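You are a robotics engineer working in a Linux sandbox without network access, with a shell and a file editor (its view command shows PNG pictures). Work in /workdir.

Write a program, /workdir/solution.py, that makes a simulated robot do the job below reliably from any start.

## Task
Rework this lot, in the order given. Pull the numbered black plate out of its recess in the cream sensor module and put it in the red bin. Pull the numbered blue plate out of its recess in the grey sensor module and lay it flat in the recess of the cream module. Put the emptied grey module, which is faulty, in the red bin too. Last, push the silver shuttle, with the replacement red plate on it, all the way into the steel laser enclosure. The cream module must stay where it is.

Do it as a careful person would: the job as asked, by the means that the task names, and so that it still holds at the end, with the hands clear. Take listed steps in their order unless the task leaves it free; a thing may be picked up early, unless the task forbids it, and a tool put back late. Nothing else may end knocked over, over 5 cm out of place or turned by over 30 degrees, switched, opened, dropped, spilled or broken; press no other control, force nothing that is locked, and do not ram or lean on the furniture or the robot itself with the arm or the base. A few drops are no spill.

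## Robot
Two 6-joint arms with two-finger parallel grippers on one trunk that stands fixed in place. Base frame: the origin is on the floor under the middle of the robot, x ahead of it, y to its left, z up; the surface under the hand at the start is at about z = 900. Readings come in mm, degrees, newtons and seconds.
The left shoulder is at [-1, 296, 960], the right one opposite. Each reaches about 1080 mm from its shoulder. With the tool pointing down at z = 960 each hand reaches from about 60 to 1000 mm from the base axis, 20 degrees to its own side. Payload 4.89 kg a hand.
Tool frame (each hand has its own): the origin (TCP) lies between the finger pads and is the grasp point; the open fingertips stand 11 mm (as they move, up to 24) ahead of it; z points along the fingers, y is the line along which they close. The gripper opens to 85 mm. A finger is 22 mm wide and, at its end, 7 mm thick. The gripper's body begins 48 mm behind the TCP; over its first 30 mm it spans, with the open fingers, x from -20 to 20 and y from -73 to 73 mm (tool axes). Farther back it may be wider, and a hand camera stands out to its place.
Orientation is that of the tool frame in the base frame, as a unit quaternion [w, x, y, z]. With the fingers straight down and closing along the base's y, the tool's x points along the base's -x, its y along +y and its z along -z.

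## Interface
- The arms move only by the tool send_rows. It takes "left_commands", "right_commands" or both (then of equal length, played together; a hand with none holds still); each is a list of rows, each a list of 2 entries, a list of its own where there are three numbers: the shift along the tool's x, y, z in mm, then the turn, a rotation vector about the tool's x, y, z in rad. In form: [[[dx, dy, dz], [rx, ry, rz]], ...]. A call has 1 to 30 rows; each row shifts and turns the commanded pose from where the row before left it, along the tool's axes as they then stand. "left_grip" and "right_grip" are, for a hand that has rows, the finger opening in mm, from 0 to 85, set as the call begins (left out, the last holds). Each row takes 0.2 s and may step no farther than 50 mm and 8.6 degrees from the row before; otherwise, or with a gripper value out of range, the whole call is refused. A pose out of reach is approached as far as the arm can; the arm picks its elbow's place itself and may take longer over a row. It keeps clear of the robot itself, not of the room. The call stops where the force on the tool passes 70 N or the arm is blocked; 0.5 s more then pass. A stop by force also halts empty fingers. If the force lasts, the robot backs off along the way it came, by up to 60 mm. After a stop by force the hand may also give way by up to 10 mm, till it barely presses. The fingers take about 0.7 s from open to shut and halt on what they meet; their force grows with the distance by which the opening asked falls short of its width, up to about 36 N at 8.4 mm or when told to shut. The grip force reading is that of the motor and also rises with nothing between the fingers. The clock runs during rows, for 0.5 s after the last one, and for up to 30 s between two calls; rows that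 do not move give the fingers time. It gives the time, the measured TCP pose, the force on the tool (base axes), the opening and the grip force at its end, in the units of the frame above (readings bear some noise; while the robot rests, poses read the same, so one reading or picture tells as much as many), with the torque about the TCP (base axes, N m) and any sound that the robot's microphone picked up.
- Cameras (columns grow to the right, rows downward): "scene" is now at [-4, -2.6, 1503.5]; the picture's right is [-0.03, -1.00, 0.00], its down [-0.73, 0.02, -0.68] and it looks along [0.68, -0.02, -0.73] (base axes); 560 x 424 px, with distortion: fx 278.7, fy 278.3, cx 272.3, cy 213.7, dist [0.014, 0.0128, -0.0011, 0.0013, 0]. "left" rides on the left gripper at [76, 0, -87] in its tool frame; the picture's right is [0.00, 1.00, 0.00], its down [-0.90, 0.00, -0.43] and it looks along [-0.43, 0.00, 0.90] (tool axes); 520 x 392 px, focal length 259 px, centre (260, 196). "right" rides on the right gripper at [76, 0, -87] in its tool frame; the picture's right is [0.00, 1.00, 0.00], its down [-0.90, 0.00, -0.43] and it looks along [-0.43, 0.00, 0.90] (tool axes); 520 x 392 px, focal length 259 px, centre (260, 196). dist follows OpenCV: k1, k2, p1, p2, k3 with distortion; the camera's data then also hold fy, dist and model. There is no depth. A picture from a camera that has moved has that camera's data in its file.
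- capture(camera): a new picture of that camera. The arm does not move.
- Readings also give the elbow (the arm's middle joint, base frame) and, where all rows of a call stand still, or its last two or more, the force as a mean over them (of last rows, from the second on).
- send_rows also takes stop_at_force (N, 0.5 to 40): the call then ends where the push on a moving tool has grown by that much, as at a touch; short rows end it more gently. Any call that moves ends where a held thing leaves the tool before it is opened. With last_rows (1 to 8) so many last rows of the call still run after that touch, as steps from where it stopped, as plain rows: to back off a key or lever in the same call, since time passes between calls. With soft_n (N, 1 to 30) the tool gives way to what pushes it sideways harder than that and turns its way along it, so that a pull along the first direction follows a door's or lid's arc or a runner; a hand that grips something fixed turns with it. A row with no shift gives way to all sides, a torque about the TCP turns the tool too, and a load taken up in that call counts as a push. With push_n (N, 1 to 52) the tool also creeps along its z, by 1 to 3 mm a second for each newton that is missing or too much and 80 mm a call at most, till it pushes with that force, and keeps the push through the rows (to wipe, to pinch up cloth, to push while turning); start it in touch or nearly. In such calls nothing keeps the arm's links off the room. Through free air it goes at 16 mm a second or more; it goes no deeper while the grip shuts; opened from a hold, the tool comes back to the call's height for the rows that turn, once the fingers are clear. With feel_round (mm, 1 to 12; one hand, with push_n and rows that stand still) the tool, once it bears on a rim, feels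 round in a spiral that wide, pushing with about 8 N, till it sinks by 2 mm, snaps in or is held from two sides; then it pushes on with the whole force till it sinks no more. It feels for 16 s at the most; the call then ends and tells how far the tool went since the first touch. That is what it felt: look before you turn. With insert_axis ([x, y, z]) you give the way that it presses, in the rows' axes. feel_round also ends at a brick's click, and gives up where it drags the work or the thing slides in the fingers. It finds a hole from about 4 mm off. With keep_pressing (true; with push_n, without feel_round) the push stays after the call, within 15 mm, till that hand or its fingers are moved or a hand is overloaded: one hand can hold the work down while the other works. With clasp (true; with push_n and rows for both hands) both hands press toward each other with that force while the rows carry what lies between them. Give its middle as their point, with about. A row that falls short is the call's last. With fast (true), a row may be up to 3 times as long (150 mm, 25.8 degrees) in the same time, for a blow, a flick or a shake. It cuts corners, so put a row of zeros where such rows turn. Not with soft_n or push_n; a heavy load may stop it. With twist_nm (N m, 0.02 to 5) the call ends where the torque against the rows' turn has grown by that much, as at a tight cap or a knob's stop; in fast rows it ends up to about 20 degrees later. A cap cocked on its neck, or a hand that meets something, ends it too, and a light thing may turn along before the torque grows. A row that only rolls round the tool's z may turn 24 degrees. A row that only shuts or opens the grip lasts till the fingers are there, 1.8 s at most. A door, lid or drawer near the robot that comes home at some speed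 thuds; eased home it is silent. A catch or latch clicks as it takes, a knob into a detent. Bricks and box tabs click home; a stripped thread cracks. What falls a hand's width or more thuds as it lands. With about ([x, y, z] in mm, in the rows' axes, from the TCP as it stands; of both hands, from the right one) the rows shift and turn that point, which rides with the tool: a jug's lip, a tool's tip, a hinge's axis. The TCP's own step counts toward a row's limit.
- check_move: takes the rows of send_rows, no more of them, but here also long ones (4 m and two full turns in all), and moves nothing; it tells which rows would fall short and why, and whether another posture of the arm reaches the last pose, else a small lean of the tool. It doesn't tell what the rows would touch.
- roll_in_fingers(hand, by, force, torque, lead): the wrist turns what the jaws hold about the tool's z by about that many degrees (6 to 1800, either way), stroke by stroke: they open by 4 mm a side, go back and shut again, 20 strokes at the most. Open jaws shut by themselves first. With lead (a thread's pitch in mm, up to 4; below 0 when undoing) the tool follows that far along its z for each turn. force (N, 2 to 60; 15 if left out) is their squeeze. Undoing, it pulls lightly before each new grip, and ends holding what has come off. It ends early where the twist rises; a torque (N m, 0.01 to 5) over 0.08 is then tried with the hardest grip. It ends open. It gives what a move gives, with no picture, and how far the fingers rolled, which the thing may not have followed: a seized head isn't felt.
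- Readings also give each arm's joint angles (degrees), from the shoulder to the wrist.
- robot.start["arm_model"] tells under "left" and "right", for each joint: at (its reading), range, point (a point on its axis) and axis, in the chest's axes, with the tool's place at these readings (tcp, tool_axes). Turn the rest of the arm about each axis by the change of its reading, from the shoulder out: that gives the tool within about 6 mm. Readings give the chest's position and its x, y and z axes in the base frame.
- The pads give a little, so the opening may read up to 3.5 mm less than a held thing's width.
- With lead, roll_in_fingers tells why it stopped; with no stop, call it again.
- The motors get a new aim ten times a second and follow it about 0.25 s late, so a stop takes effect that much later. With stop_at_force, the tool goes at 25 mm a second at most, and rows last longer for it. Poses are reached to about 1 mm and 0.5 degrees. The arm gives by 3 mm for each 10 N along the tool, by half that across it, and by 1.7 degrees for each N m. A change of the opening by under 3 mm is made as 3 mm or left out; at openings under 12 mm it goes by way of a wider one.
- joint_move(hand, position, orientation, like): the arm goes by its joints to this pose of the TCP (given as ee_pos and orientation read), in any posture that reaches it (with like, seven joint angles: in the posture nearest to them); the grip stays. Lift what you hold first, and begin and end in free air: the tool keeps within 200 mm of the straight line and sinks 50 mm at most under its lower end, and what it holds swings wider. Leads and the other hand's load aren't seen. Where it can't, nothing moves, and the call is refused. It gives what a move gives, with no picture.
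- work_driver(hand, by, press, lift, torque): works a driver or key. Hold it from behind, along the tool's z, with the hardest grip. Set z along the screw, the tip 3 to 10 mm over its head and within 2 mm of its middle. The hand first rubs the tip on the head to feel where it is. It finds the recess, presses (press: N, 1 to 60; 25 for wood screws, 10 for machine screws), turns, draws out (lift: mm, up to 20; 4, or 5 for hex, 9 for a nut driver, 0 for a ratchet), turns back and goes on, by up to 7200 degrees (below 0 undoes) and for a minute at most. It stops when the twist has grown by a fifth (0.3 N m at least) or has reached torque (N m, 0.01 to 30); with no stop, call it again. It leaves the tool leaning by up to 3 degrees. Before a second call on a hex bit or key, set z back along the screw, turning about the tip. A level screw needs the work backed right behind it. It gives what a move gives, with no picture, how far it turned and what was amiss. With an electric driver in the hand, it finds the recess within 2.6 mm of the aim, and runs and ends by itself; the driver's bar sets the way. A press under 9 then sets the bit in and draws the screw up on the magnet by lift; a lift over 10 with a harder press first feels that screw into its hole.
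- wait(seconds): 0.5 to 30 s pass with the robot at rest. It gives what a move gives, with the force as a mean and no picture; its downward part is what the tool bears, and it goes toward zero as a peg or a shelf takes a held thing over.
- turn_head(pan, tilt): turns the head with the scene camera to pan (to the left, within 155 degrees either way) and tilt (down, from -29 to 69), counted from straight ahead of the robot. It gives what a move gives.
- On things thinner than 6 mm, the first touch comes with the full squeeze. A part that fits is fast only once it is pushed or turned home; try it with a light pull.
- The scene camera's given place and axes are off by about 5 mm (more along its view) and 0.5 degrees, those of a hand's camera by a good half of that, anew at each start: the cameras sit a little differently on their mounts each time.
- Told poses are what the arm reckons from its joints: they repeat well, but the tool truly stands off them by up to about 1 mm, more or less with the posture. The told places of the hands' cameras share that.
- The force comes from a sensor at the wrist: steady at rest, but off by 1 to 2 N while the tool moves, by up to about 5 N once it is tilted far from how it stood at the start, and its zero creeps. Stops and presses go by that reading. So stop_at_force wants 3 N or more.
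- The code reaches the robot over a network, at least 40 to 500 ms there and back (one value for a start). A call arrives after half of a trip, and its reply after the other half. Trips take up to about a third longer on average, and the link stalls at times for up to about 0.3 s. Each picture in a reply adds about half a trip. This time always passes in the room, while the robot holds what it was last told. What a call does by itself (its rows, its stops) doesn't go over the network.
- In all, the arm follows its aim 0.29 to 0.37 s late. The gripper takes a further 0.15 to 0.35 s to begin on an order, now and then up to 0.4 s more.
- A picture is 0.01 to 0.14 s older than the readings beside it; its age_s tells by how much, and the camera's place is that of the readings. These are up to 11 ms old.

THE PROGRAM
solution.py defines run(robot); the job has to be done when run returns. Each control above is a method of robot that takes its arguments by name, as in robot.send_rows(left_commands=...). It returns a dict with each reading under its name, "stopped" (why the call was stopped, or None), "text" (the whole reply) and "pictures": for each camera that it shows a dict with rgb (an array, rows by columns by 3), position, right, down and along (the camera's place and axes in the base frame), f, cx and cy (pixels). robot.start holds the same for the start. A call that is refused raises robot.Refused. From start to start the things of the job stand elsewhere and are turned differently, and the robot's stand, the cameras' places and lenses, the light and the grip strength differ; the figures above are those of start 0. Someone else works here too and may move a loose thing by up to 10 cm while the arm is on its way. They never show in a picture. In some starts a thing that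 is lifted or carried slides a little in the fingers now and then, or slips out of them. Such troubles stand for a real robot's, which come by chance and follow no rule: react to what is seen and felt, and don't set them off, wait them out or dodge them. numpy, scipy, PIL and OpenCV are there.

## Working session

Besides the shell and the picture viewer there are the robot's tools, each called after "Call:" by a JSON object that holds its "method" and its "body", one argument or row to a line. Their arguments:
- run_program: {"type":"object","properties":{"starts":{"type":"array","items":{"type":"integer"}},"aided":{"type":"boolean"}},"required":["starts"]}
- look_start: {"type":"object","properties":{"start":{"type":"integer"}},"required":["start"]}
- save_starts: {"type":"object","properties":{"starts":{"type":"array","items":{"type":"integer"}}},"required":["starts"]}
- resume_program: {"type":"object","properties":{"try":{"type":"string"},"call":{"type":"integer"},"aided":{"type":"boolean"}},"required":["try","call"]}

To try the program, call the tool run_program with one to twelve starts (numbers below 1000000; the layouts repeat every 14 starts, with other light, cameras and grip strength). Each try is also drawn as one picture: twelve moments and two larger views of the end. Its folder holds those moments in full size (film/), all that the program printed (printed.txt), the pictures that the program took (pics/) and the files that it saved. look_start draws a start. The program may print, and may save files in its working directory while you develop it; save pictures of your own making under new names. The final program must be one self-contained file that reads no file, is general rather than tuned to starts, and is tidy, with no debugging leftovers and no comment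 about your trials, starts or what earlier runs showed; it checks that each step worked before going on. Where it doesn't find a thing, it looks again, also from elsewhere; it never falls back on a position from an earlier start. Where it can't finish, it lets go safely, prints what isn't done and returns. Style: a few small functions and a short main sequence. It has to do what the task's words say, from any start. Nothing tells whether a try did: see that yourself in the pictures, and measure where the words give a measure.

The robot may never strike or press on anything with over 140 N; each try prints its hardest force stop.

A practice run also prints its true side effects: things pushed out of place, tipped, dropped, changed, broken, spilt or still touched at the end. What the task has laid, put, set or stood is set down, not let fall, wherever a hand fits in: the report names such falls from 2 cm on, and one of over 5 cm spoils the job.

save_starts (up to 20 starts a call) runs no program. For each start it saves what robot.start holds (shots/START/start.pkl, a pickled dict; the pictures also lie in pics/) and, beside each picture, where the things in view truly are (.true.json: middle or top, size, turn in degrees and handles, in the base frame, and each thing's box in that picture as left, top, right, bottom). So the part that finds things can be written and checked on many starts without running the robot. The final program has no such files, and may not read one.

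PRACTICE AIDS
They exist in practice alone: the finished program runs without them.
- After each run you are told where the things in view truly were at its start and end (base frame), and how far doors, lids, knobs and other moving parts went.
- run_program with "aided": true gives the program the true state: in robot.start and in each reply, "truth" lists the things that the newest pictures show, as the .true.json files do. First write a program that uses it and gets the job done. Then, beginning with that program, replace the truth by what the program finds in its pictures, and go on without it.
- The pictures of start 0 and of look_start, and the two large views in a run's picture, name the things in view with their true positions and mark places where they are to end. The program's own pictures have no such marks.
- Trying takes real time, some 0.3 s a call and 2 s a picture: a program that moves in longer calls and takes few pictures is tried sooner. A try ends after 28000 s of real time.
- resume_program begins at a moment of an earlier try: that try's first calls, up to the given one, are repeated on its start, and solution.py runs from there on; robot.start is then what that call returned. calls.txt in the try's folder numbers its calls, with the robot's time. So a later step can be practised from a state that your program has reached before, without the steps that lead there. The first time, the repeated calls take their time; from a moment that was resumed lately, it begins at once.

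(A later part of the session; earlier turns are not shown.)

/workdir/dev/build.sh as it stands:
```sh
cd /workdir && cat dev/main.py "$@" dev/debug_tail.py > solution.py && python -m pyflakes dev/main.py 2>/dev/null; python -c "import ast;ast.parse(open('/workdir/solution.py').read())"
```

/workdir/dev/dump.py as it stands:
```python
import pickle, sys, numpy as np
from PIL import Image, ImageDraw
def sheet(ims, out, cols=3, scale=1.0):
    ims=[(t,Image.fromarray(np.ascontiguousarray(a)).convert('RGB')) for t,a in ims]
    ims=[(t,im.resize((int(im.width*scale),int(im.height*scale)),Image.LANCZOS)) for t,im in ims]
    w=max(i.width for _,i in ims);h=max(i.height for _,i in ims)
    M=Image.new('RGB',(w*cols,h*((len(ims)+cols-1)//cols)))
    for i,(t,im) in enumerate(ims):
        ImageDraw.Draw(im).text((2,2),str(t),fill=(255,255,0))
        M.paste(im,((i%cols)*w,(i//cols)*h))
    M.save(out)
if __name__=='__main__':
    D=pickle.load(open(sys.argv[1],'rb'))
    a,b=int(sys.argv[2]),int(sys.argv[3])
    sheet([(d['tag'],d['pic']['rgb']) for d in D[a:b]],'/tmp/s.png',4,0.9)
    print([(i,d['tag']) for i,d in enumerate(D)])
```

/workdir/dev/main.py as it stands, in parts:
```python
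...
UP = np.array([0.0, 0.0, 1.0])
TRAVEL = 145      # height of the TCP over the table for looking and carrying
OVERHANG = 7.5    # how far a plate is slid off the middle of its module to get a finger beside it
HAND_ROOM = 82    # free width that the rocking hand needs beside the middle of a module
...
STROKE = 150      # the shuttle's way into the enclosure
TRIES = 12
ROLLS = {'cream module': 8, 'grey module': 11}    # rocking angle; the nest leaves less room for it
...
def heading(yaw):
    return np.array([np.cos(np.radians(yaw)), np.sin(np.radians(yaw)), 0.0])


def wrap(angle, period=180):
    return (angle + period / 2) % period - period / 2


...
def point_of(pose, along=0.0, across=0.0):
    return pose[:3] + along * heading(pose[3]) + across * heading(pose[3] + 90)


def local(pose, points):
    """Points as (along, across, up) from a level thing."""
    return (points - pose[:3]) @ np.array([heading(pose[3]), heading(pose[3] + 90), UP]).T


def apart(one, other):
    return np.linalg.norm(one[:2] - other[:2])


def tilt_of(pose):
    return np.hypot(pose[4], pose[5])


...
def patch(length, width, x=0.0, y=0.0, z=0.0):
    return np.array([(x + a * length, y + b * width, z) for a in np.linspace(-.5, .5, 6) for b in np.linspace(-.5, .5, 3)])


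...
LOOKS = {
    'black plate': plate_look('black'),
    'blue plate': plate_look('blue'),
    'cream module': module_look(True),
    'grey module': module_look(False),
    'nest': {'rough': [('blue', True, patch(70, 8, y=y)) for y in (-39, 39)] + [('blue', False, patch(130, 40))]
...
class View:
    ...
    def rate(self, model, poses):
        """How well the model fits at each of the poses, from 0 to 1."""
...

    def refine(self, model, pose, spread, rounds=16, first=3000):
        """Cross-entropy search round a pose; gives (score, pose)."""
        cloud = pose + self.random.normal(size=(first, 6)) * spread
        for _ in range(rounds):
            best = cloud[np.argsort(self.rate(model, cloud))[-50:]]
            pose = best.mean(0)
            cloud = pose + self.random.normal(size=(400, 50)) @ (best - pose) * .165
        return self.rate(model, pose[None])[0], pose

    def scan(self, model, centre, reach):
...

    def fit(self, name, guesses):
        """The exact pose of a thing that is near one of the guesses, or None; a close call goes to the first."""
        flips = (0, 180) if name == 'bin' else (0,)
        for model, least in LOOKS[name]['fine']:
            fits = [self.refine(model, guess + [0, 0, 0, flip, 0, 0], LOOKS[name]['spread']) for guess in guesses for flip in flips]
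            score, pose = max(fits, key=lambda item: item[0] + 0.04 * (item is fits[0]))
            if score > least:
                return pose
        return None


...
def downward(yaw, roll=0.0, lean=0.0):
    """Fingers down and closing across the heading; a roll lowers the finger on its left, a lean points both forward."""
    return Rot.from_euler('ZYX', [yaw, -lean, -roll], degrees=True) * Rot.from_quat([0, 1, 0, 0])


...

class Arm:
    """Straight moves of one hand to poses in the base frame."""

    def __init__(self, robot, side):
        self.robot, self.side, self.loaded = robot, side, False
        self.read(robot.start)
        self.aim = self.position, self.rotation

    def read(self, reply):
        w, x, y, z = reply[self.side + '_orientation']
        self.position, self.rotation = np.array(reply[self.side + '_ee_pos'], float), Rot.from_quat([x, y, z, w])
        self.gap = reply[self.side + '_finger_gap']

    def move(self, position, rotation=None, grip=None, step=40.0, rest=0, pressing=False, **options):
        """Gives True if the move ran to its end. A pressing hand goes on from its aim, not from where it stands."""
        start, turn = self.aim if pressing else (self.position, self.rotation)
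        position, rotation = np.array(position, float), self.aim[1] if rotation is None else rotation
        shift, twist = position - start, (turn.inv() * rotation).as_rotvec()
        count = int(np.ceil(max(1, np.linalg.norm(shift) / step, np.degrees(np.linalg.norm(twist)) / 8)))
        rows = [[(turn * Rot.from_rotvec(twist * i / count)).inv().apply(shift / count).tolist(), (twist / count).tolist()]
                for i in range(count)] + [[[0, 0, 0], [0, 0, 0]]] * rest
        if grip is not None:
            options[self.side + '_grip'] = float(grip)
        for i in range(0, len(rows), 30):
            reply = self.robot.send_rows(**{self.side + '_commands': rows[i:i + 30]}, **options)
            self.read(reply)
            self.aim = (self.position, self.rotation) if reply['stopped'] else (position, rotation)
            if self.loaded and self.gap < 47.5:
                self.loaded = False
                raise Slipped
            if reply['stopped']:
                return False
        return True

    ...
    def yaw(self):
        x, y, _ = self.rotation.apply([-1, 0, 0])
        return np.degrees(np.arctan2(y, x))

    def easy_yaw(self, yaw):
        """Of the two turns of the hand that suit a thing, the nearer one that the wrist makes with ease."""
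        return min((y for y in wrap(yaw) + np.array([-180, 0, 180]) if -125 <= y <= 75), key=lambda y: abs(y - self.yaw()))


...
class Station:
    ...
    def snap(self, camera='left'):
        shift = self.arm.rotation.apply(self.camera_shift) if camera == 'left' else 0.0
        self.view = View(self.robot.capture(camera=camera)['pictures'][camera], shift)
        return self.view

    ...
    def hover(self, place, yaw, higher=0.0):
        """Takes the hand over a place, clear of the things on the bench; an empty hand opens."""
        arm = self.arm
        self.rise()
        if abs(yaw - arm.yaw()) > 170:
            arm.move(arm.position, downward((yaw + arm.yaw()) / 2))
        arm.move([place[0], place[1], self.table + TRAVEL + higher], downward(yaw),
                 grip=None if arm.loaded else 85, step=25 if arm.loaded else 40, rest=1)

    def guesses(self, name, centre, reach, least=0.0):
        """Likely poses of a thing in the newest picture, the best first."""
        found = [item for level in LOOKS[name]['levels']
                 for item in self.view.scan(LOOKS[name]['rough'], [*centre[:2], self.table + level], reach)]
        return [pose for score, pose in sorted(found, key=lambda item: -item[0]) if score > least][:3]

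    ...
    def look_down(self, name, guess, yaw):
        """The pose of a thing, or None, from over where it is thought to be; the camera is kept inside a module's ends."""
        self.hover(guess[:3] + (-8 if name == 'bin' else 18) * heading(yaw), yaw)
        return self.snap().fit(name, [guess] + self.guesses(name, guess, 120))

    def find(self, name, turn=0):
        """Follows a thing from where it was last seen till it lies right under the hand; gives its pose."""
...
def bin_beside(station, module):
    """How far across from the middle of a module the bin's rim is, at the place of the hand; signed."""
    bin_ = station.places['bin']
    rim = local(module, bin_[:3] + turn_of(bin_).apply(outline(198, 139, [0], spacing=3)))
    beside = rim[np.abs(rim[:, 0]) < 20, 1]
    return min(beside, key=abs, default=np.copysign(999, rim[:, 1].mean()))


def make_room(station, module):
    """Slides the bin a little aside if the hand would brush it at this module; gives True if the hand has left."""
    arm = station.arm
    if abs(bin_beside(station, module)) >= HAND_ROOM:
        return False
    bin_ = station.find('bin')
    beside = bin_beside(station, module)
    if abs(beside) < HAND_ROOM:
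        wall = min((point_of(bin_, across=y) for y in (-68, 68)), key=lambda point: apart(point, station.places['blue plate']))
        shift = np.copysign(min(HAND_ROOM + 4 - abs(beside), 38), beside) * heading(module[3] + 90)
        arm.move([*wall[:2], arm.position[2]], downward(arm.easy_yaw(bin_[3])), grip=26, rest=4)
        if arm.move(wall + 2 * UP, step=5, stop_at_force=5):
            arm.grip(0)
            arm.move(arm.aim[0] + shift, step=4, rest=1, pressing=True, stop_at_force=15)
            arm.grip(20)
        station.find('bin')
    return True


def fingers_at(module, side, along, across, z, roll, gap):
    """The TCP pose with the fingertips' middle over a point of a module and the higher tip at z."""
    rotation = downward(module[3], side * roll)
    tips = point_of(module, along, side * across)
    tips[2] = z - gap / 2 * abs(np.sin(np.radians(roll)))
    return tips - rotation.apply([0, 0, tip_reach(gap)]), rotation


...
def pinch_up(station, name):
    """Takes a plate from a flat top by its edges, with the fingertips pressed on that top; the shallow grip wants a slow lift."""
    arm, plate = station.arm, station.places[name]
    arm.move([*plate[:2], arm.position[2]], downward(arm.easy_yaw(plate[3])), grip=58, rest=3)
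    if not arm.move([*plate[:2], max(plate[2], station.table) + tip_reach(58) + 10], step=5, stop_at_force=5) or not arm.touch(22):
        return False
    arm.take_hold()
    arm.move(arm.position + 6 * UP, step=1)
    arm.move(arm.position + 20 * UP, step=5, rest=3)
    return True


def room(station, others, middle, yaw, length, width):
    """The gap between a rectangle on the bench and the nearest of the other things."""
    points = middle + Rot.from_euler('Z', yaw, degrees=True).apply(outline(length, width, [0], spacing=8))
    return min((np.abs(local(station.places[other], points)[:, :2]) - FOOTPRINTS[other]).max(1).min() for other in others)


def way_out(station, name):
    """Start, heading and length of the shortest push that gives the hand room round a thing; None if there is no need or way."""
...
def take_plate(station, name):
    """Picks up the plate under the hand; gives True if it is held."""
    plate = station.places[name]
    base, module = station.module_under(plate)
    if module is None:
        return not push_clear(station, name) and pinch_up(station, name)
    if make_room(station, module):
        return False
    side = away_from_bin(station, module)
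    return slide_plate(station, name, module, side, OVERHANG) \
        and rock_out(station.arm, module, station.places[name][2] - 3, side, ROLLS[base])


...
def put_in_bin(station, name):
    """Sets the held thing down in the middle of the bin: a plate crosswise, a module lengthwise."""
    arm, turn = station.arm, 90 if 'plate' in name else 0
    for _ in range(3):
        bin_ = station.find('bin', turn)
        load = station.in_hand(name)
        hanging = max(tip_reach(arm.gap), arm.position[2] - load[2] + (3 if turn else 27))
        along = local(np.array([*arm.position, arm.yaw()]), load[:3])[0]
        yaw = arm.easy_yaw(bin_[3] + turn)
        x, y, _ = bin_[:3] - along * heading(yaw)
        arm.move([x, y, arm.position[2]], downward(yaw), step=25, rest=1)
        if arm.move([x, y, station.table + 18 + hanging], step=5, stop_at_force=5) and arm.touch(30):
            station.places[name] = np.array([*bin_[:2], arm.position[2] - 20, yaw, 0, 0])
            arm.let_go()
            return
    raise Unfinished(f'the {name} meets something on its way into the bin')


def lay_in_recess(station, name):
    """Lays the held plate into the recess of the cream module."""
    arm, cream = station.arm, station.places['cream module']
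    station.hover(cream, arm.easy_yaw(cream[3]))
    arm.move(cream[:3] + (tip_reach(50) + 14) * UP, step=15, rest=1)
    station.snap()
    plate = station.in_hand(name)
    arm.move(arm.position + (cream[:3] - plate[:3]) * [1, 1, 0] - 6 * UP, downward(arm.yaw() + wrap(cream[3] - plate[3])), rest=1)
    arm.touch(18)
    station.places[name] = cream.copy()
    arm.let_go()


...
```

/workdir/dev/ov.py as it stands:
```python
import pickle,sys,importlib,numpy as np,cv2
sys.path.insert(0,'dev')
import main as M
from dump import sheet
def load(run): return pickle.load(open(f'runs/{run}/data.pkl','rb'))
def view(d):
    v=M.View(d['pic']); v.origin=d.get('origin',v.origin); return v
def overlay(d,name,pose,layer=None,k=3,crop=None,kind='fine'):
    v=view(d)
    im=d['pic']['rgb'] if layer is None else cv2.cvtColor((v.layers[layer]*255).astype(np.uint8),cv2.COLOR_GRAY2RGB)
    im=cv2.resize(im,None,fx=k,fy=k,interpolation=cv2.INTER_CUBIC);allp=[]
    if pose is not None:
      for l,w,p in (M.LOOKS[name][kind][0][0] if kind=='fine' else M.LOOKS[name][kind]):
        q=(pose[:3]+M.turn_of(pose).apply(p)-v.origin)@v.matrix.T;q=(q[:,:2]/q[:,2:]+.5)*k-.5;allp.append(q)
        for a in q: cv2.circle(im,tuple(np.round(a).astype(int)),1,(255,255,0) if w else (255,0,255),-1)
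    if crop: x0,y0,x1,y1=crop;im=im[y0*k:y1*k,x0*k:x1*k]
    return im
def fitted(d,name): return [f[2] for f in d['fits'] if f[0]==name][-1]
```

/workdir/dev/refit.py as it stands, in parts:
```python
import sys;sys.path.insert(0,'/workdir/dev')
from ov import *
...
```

View /tmp/o.png

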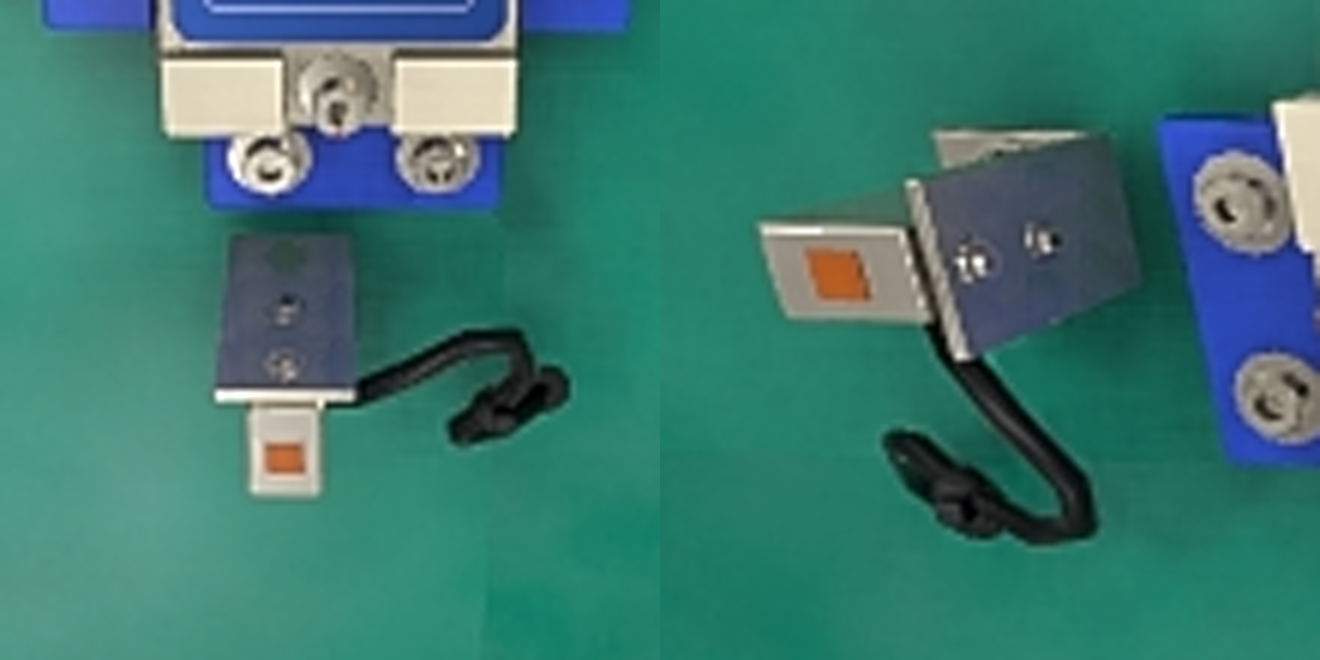

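```bash
cd /workdir && cat > /tmp/a.py <<'E'
import sys; sys.path.insert(0,'dev')
from ov import *
D=load('025_start123')
A,B=view(D[26]),view(D[27])
def ray(v,u,w): d=np.linalg.solve(v.matrix,[u,w,1]); return v.origin,d/np.linalg.norm(d)
def tri(a,b):
    rs=[ray(A,205+(a[0]+.5)/6-.5,200+(a[1]+.5)/6-.5),ray(B,30+(b[0]-660+.5)/6-.5,90+(b[1]+.5)/6-.5)]
    Mx=sum(np.eye(3)-np.outer(d,d) for o,d in rs);y=sum((np.eye(3)-np.outer(d,d))@o for o,d in rs)
    p=np.linalg.solve(Mx,y);return (p-[425,201,900]).round(1),round(np.linalg.norm(np.cross(p-rs[0][0],rs[0][1])),1)
for n,a,b in [('orange',(285,457),(838,274)),('top +x',(355,395),(965,357)),('top -x',(217,395),(912,182)),('foot +x',(352,237),(1140,280)),('cable bend',(515,340),(1080,525)),('cable end',(455,435),(895,440)),('cable knee',(555,385),(975,520)),('cable start',(365,385),(950,360))]: print(n,tri(a,b))
E
python /tmp/a.py
```

```text
orange (array([  -6.8, -118.7,   43.6]), np.float64(0.1))
top +x (array([   4. , -108.3,   40.8]), np.float64(0.1))
top -x (array([ -17.5, -108.7,   40.9]), np.float64(0.1))
foot +x (array([   4.1, -109.4,   -3.2]), np.float64(0.1))
cable bend (array([  29.8, -104.8,   31.9]), np.float64(0.1))
cable end (array([  22.5, -136.1,   19.2]), np.float64(0.3))
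cable knee (array([  43.8, -144.5,   -3.9]), np.float64(0.5))
cable start (array([   6.3, -115. ,   32.3]), np.float64(1.1))
```

```bash
cd /workdir && cat > dev/bench.py <<'E'
import sys,glob,time,pickle; sys.path.insert(0,'/workdir/dev')
from ov import *
np.set_printoptions(precision=2,suppress=True,linewidth=200)
def cases():
    out=[]
    for r in sorted(glob.glob('runs/*/data.pkl')):
        run=r.split('/')[1]
        if run<'019': continue
        for d in load(run):
            if 'origin' not in d or not d['truth'] or d['n']<4: continue
            for name,g,p in d['fits'][:1]:
                if 'plate' not in name or name=='red plate': continue
                ts=[t for t in d['truth'] if t['name']=='marked plate']
                if not ts: continue
                t=min(ts,key=lambda t:np.linalg.norm(np.array(t['centre'])-g[0][:3]))
                if np.linalg.norm(np.array(t['centre'][:2])-d['pos'][:2])>110: continue
                out.append(dict(run=run,n=d['n'],name=name,pic=d['pic'],origin=d['origin'],pos=d['pos'],truth=np.array([*t['centre'],t['yaw'],0,0])+[0,0,1.5,0,0,0],tilt=t['tilt'],g=g,p=p))
    return out
if __name__=='__main__':
    C=cases();pickle.dump(C,open('/tmp/cases.pkl','wb'));print(len(C),sorted(c['tilt'] for c in C if c['tilt']>4))
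E
python dev/bench.py
cat > /tmp/b.py <<'E'
import sys,time,pickle; sys.path.insert(0,'/workdir/dev')
from ov import *
C=pickle.load(open('/tmp/cases.pkl','rb'))
def old(self,model,pose,spread): return self.refine(model,pose,spread)
def new(first=1500,rounds=14,n=300,keep=40,c=.12,scale=4):
  def f(self,model,pose,spread):
    cloud=pose+self.random.normal(size=(first,6))*spread*self.random.uniform(.1,1.3,(first,1))
    for _ in range(rounds):
        best=cloud[np.argsort(-self.rate(model,cloud))[:keep]]
        parents=best[np.minimum(self.random.exponential(keep/scale,n).astype(int),keep-1)]
        cloud=np.vstack([best,parents+self.random.normal(size=(n,keep))@(best-best.mean(0))*c])
    return self.rate(model,best[:1])[0],best[:10].mean(0)
  return f
algs={'old':old,'new.12':new(),'new.16':new(c=.16),'new.2':new(c=.2),'new.16 r20':new(c=.16,rounds=20),'s2':new(c=.16,scale=2,rounds=20)}
rng=np.random.default_rng(1);res={k:[] for k in algs};T={k:0 for k in algs}
sel=[c for c in C if c['tilt']<90][::3]
for c in sel:
    v=view(c);L=M.LOOKS[c['name']]
    for sig in (1,3,5):
        g=c['truth']+rng.normal(size=6)*[sig,sig,sig*.7,sig*.6,0,0]
        for k,f in algs.items():
            t=time.process_time();s,p=f(v,L['fine'][0][0],g,L['spread']);T[k]+=time.process_time()-t
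            res[k].append((sig,s,np.linalg.norm(p[:2]-c['truth'][:2]),p[2]-c['truth'][2],c['tilt']))
best=np.max([np.array(r)[:,1].reshape(-1,3).max(1) for r in res.values()],0).repeat(3)
for k,r in res.items():
    r=np.array(r);ok=r[:,1]>best*.85;good=best>.4
    print(k,len(r),'t',round(T[k]/len(r),3),'ok',[round(ok[(r[:,0]==s)&good].mean(),3) for s in (1,3,5)],'tilted',round(ok[(r[:,4]>4)&good].mean(),2),'rel',round((r[ok,1]/best[ok]).mean(),3),'xy',np.median(r[ok&good,2]).round(2),'z sd',r[ok&good,3].std().round(2))
E
python /tmp/b.py
```

```text
403 [6, 6, 8, 8, 8, 8, 8, 8, 8, 10, 10, 11, 11, 11, 16, 16, 16, 16, 17, 19, 19, 19, 19, 19, 20, 20, 21, 150, 150, 180, 180, 180, 180, 180, 180, 180, 180]
old 393 t 0.112 ok [np.float64(1.0), np.float64(1.0), np.float64(0.878)] tilted 0.97 rel 0.997 xy 1.17 z sd 1.82
new.12 393 t 0.072 ok [np.float64(0.985), np.float64(0.985), np.float64(0.947)] tilted 0.83 rel 0.996 xy 1.16 z sd 1.55
new.16 393 t 0.071 ok [np.float64(0.992), np.float64(0.977), np.float64(0.939)] tilted 0.83 rel 0.997 xy 1.16 z sd 1.82
new.2 393 t 0.071 ok [np.float64(0.992), np.float64(0.977), np.float64(0.908)] tilted 0.97 rel 0.994 xy 1.17 z sd 1.59
new.16 r20 393 t 0.094 ok [np.float64(0.992), np.float64(0.992), np.float64(0.954)] tilted 0.9 rel 0.998 xy 1.16 z sd 2.05
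s2 393 t 0.094 ok [np.float64(0.992), np.float64(1.0), np.float64(0.954)] tilted 0.93 rel 0.998 xy 1.16 z sd 1.43
```

```bash
cd /workdir && python - <<'E'
s=open('/tmp/b.py').read()
s=s.replace("algs={'old':old,'new.12':new(),'new.16':new(c=.16),'new.2':new(c=.2),'new.16 r20':new(c=.16,rounds=20),'s2':new(c=.16,scale=2,rounds=20)}","algs={'old':old,'s2':new(c=.16,scale=2,rounds=20),'s2 3000':new(first=3000,c=.16,scale=2,rounds=20),'s2 .19':new(first=3000,c=.19,scale=2,rounds=22,keep=40)}")
s=s.replace("sel=[c for c in C if c['tilt']<90][::3]","sel=[c for c in C if c['name']=='blue plate' and c['truth'][1]>190 and c['pos'][2]>1000 and c['tilt']<4]*3+[c for c in C if 4<c['tilt']<90]*2+[c for c in C if c['run']=='025_start123' and c['n'] in (26,27,28)]*10")
open('/tmp/b2.py','w').write(s)
E
python /tmp/b2.py
```

```text
old 378 t 0.107 ok [np.float64(0.849), np.float64(0.913), np.float64(0.833)] tilted 0.97 rel 0.981 xy 1.02 z sd 2.25
s2 378 t 0.092 ok [np.float64(0.992), np.float64(0.992), np.float64(0.96)] tilted 0.99 rel 0.99 xy 0.91 z sd 2.23
s2 3000 378 t 0.111 ok [np.float64(0.992), np.float64(1.0), np.float64(0.968)] tilted 0.98 rel 0.991 xy 0.91 z sd 1.86
s2 .19 378 t 0.118 ok [np.float64(1.0), np.float64(0.992), np.float64(0.968)] tilted 1.0 rel 0.989 xy 0.92 z sd 1.6
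```

```bash
cd /workdir && cp dev/main.py dev/main_v2.py && python - <<'E'
s=open('dev/main.py').read()
def rep(a,b):
    global s
    assert s.count(a)==1,(s.count(a),a)
    s=s.replace(a,b)
rep("""TRAVEL = 145      # height of the TCP over the table for looking and carrying
""","""TRAVEL = 145      # height of the TCP over the table for looking, and for passing over the bin
LOW = 73          # the same for carrying a plate over everything else
""")
rep("TRIES = 12","TRIES = 20")
rep("""    def refine(self, model, pose, spread, rounds=16, first=3000):
        \"\"\"Cross-entropy search round a pose; gives (score, pose).\"\"\"
        cloud = pose + self.random.normal(size=(first, 6)) * spread
        for _ in range(rounds):
            best = cloud[np.argsort(self.rate(model, cloud))[-50:]]
            pose = best.mean(0)
            cloud = pose + self.random.normal(size=(400, 50)) @ (best - pose) * .165
        return self.rate(model, pose[None])[0], pose
""","""    def refine(self, model, pose, spread, rounds=22, first=3000):
        \"\"\"Evolutionary search round a pose; gives (score, pose).\"\"\"
        cloud = pose + self.random.normal(size=(first, 6)) * spread * self.random.uniform(.1, 1.3, (first, 1))
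        for _ in range(rounds):
            best = cloud[np.argsort(-self.rate(model, cloud))[:40]]
            parents = best[(40 * self.random.random(300) ** 1.5).astype(int)]
            cloud = np.vstack([best, parents + self.random.normal(size=(300, 40)) @ (best - best.mean(0)) * .19])
        pose = best[:10].mean(0)
        return self.rate(model, pose[None])[0] * (tilt_of(pose) < 45), pose
""")
rep("""    def fit(self, name, guesses):
""","""    def fit(self, name, guesses, margin=0.0):
""")
rep("            if score > least:\n                return pose\n        return None","            if score > least + margin:\n                return pose\n        return None")
rep("""class Arm:
""","""def rows_between(start, turn, end, rotation, step):
    \"\"\"The rows of a straight move from one pose to another.\"\"\"
    shift, twist = np.subtract(end, start), (turn.inv() * rotation).as_rotvec()
    count = int(np.ceil(max(1, np.linalg.norm(shift) / step, np.degrees(np.linalg.norm(twist)) / 8)))
    return [[(turn * Rot.from_rotvec(twist * i / count)).inv().apply(shift / count).tolist(), (twist / count).tolist()]
            for i in range(count)]


class Arm:
""")
rep("""step=40.0, rest=0, pressing=False, **options):""","""step=40.0, rest=0, pressing=False, via=None, **options):""")
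rep("""        shift, twist = position - start, (turn.inv() * rotation).as_rotvec()
        count = int(np.ceil(max(1, np.linalg.norm(shift) / step, np.degrees(np.linalg.norm(twist)) / 8)))
        rows = [[(turn * Rot.from_rotvec(twist * i / count)).inv().apply(shift / count).tolist(), (twist / count).tolist()]
                for i in range(count)] + [[[0, 0, 0], [0, 0, 0]]] * rest
""","""        rows = rows_between(start, turn, position if via is None else via, rotation, step)
        if via is not None:
            rows += rows_between(via, rotation, position, rotation, step)
        rows += [[[0, 0, 0], [0, 0, 0]]] * rest
""")
rep("""        arm.move([place[0], place[1], self.table + TRAVEL + higher], downward(yaw),
                 grip=None if arm.loaded else 85, step=25 if arm.loaded else 40, rest=1)
""","""        arm.move([place[0], place[1], self.table + TRAVEL + higher], downward(yaw), grip=None if arm.loaded else 85, rest=1)
""")
rep("""        return self.snap().fit(name, [guess] + self.guesses(name, guess, 120))
""","""        pose = self.snap().fit(name, [guess], margin=0.22)
        return self.view.fit(name, [guess] + self.guesses(name, guess, 120)) if pose is None else pose
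""")
rep(s[s.index("def make_room"):s.index("def fingers_at")],'''def make_room(station, module):
    """Looks at the bin anew if it shows close to the module under the hand, and slides it aside if the hand would brush it."""
    arm = station.arm
    bench = np.array([[*point_of(module, 0, across)[:2], station.table, module[3], 0, 0] for across in range(-110, 111, 10)])
    if station.view.rate([('red', True, patch(50, 6))], bench).max() < 0.15:
        return
    bin_ = station.find('bin')
    beside = bin_beside(station, module)
    if abs(beside) < HAND_ROOM:
        wall = min((point_of(bin_, across=y) for y in (-68, 68)), key=lambda point: apart(point, station.places['blue plate']))
        shift = np.copysign(min(HAND_ROOM + 4 - abs(beside), 38), beside) * heading(module[3] + 90)
        arm.move([*wall[:2], arm.position[2]], downward(arm.easy_yaw(bin_[3])), grip=26, rest=4)
        if arm.move(wall + 2 * UP, step=5, stop_at_force=5):
            arm.grip(0)
            arm.move(arm.aim[0] + shift, step=4, rest=1, pressing=True, stop_at_force=15)
            arm.grip(20)
        station.find('bin')
    station.hover(module, module[3])


''')
rep("""    if make_room(station, module):
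        return False
""","""    make_room(station, module)
""")
rep("step=5, rest=3)\n    return True","step=5, rest=1)\n    return True")
rep("""        arm.move([x, y, arm.position[2]], downward(yaw), step=25, rest=1)
""","""        arm.move([x, y, station.table + 42 + hanging], downward(yaw), step=30, via=[x, y, arm.position[2]])
""")
rep("""def lay_in_recess(station, name):
    \"\"\"Lays the held plate into the recess of the cream module.\"\"\"
    arm, cream = station.arm, station.places['cream module']
    station.hover(cream, arm.easy_yaw(cream[3]))
""","""def carry_plate(station, place, yaw):
    \"\"\"Takes the held plate over a place; unless the bin is in the way it stays low, so that it has not far to fall.\"\"\"
    arm = station.arm
    way = np.linspace([*arm.position, arm.yaw()], [*place[:3], yaw], 15)
    if min(room(station, ['bin'], pose[:3], pose[3], 120, 100) for pose in way) < 0:
        station.hover(place, yaw)
    else:
        arm.move([*arm.position[:2], station.table + LOW], step=15)
        arm.move([*place[:2], station.table + LOW], downward(yaw), step=30)


def lay_in_recess(station, name):
    \"\"\"Lays the held plate into the recess of the cream module.\"\"\"
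    arm, cream = station.arm, station.places['cream module']
    carry_plate(station, cream, arm.easy_yaw(cream[3]))
""")
open('dev/main.py','w').write(s)
E
python -m pyflakes dev/main.py
cat > dev/layouts.py <<'E'
import sys,glob,pickle; sys.path.insert(0,'/workdir/dev')
from ov import *
def layouts():
    out={}
    for r in sorted(glob.glob('runs/025*/data.pkl'))+['runs/019_start111/data.pkl','runs/019_start101/data.pkl','runs/019_start105/data.pkl','runs/021_start104/data.pkl']:
        run=r.split('/')[1];D=load(run);P={}
        for d in D:
            for n,g,p in d['fits']:
                if p is not None and (n not in P or n=='bin'): P[n]=p
        if 'cream module' not in P: continue
        c=P['cream module']
        P.setdefault('grey module',c+[165,-221,2,0,0,0]);P['grey module']=np.array([c[0]+165,c[1]-221,926.5,90,0,0]);P.setdefault('red plate',P['grey module']+[20,-300,0,0,0,0]);P['nest']=c
        out[run]=P
    return out
if __name__=='__main__':
    L=layouts();pickle.dump(L,open('/tmp/layouts.pkl','wb'))
    for k,P in L.items(): print(k,P['cream module'][:2].round(),P['bin'][[0,1,3]].round())
E
python dev/layouts.py
```

```text
025_start112 [424. 201.] [749. 211. 274.]
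025_start113 [424. 250.] [755. 271.  25.]
025_start114 [424. 252.] [727. 147. 267.]
025_start115 [425. 252.] [784. 136. 109.]
025_start116 [423. 251.] [640. 289.   9.]
025_start117 [425. 202.] [667. 239. 149.]
025_start118 [475. 201.] [806. 261. 178.]
025_start119 [474. 302.] [645. 331. 255.]
025_start120 [424. 252.] [620. 241.  49.]
025_start121 [425. 252.] [632. 260. 347.]
025_start122 [425. 252.] [739. 219. 193.]
025_start123 [426. 201.] [688. 215. 310.]
019_start111 [475. 252.] [669. 249. 164.]
019_start101 [424. 252.] [784. 137. 109.]
019_start105 [474. 301.] [695. 282. 260.]
021_start104 [474. 202.] [806. 262. 178.]
python3.13: No module named pyflakes
```

```bash
cd /workdir && cat > dev/mc_way.py <<'E'
import sys,pickle,types,time; sys.path.insert(0,'/workdir/dev')
from ov import *
L=pickle.load(open('/tmp/layouts.pkl','rb'));rng=np.random.default_rng(0)
from collections import Counter
cnt=Counter();bad=[];T=0
for k,P in L.items():
  for name in ('black plate','blue plate','grey module'):
    for _ in range(14):
        a,b={'black plate':('cream module','bin'),'blue plate':('grey module','cream module'),'grey module':('grey module','bin')}[name]
        f=rng.uniform(0,1);p=P[a][:2]+f*(P[b][:2]-P[a][:2])+rng.normal(size=2)*15
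        goal=90+M.wrap(P['bin'][3]+(90 if name=='black plate' else 0)-90) if b=='bin' else 90
        yaw=90+f*(goal-90)+rng.normal()*10
        st=types.SimpleNamespace(places={n:v.copy() for n,v in P.items()},table=900.)
        pose=st.places[name]=np.array([*p,903,yaw,0,0]);size=(110,50) if 'plate' in name else (142,54)
        if M.room(st,['bin'],pose[:3],yaw,*size)<-8 or np.all(np.abs(M.local(P['bin'],pose[:3]))[:2]<[101,71]): continue
        lc=np.abs(M.local(P['cream module'],pose[:3]));lg=np.abs(M.local(P['grey module'],pose[:3]))
        if (lc[0]<71 and lc[1]<30) or (name!='grey module' and lg[0]<71 and lg[1]<30): continue
        t=time.process_time();w=M.way_out(st,name);T=max(T,time.process_time()-t)
        others=set(M.FOOTPRINTS)-{name}
        free=M.has_room(st,name,pose[:3],yaw) if hasattr(M,'has_room') else M.room(st,others,pose[:3],yaw,36,90)>0 and M.room(st,['bin'],pose[:3],yaw,50,142)>0
        r='push' if w is not None else 'free' if free else 'STUCK'
        cnt[name,r]+=1
        if r=='STUCK': bad.append((k,name,pose,P))
print(sorted(cnt.items()),'max t',round(T,2))
tiles=[]
for k,name,pose,P in bad[:24]:
    im=np.full((260,260,3),255,np.uint8);c=P['cream module']
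    def box(p,l,w,col):
        q=np.array([M.point_of(p,x*l,y*w)[:2]-c[:2] for x,y in((-1,-1),(1,-1),(1,1),(-1,1))]);cv2.polylines(im,[np.int32(np.c_[40+q[:,0]*.45,95-q[:,1]*.45])],True,col,1)
    box(P['bin'],99,70,(0,0,255));box(c,92,46,(0,150,150));box(c,155,60,(200,200,200))
    if name!='grey module': box(P['grey module'],71,27,(90,90,90))
    box(pose,*((55,25) if 'plate' in name else (71,27)),(255,0,0));cv2.putText(im,k[-3:]+name[:5],(150,250),0,.4,(0,0,0));tiles.append(im)
tiles+=[np.full((260,260,3),255,np.uint8)]*(-len(tiles)%6)
if tiles: cv2.imwrite('/tmp/o.png',np.vstack([np.hstack(tiles[i:i+6]) for i in range(0,len(tiles),6)]))
E
python dev/mc_way.py
```

```text
[(('black plate', 'STUCK'), 35), (('black plate', 'free'), 21), (('black plate', 'push'), 33), (('blue plate', 'STUCK'), 52), (('blue plate', 'free'), 7), (('blue plate', 'push'), 86), (('grey module', 'free'), 77), (('grey module', 'push'), 18)] max t 0.08
```

View /tmp/o.png

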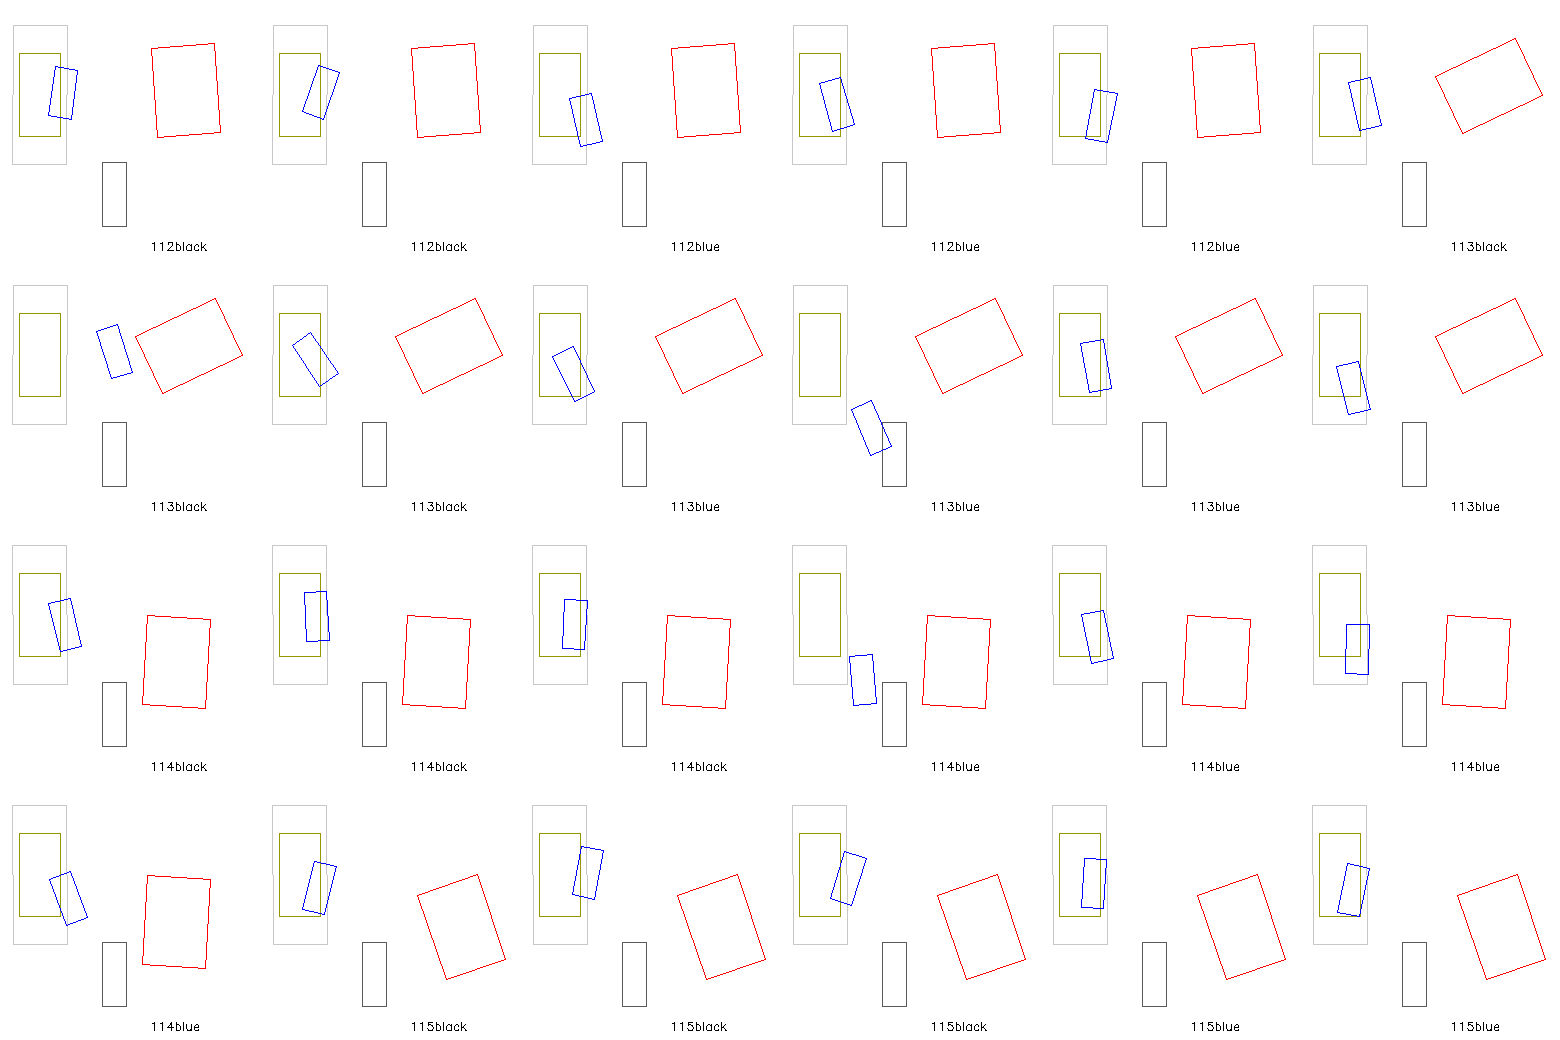

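```bash
cd /workdir && cat dev/x_drag.py; grep -v "fit \|sound" runs/017_start6/log.txt | cut -c1-170 | head -40; cat > /tmp/a.py <<'E'
import sys; sys.path.insert(0,'dev')
from ov import *
D=load('025_start123');d=D[27];v=view(d)
def top(z,k=3):
    xs=np.arange(-90,170,1/k);ys=np.arange(215,-185,-1/k)
    X,Y=np.meshgrid(xs,ys);P=np.stack([X+425,Y+201,X*0+900+z],-1);q=(P-v.origin)@v.matrix.T
    im=cv2.remap(d['pic']['rgb'],(q[...,0]/q[...,2]).astype(np.float32),(q[...,1]/q[...,2]).astype(np.float32),cv2.INTER_CUBIC)
    for a in range(-50,170,50): cv2.line(im,((a+90)*k,0),((a+90)*k,2000),(255,255,0),1)
    for a in range(-150,215,50): cv2.line(im,(0,(215-a)*k),(2000,(215-a)*k),(255,255,0),1)
    return im
cv2.imwrite('/tmp/o.png',cv2.cvtColor(np.hstack([top(12,2),top(0,2)]),cv2.COLOR_RGB2BGR))
E
python /tmp/a.py
```

```text
def run(robot):
    arm = Arm(robot, 'left'); out = []
    def plate():
        T = robot.capture(camera='left')['truth']
        t = min([t for t in T if t['name'] == 'marked plate'], key=lambda t: np.linalg.norm(arm.position - t['centre']))
        return np.array([*t['centre'][:2], 902.5, wrap(t['yaw']) if wrap(t['yaw']) < 0 else wrap(t['yaw']) - 180, 0, 0], float)
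    def up(): arm.move([*arm.position[:2], 965], step=20, rest=1)
    def trial(tag, p, tip_xy, yaw, roll, gap, shift, z, press):
        rot = downward(yaw, roll)
        tipoff = rot.apply([0, 0, tip_reach(gap)])
        arm.move(np.array([*tip_xy[:2], 945]) - tipoff, rot, grip=gap, rest=3)
        arm.move(np.array([*tip_xy[:2], z + 8 + gap / 2 * abs(np.sin(np.radians(roll)))]) - tipoff, rot, step=20, rest=1)
        arm.touch(14)
        arm.move(arm.aim[0] - press * UP, pressing=True)
        arm.move(arm.aim[0] + shift, step=4, pressing=True, rest=1)
        F = robot.last['left_ft_force']
        up(); q = plate(); out.append(f'{tag}: F {F} moved {q[:2] - p[:2]} of {shift[:2]} turned {wrap(q[3] - p[3]):.0f}'); return q
    p = plate(); X = np.array([20., 0, 0]); Y = np.array([0, -20., 0])
    p = trial('top 1', p, p, -90, 0, 0, Y, 903, 0.3)
    p = trial('top 6', p, p, -90, 0, 0, Y, 903, 6)
    p = trial('side x-face', p, point_of(p, -55 - 18), p[3], 0, 0, 30 * heading(p[3]), 900, 0)
    p = trial('side x-face lifted', p, point_of(p, -55 - 18), p[3], 0, 0, 30 * heading(p[3]), 900, -1.2)
    p = trial('side y-face', p, point_of(p, -55 - 14), p[3] + 90, 0, 0, 30 * heading(p[3]), 900, 0)
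    p = trial('side y-face lifted', p, point_of(p, -55 - 14), p[3] + 90, 0, 0, 30 * heading(p[3]), 900, -1.2)
    p = trial('pad edge', p, point_of(p, 0, -15), p[3], 15, 30, Y, 903, 1)
    p = trial('pad edge x', p, point_of(p, 0, -15), p[3], 15, 30, X, 903, 1)
    p = trial('pad edge -x', p, point_of(p, 0, -15), p[3], 15, 30, -X, 903, 1)
    print('\n'.join(out))
   0.0 push_shuttle
 196.9 [659.1, -170.2, 1085.1] [-0.3, 0.9, -0.8] None [35.5, 62.3, 0.0, 2.0, 64.5, 90.2, -54.7] [363.0, 195.9, 1156.9] []
 198.4 [657.3, -143.8, 1125.0] [-0.3, -0.2, -0.9] None [33.9, 59.3, 0.0, 1.8, 61.4, 89.7, -55.8] [359.8, 211.0, 1177.0] ['left hand out of reach, approached as far as the
 200.2 [657.8, -79.3, 1085.3] [-0.5, 0.1, -0.2] None [30.0, 40.9, 0.0, 42.4, 83.3, 90.2, -60.1] [297.1, 275.1, 1281.1] []
 200.2 push_shuttle RAISED Unfinished('the shuttle was not found')
```

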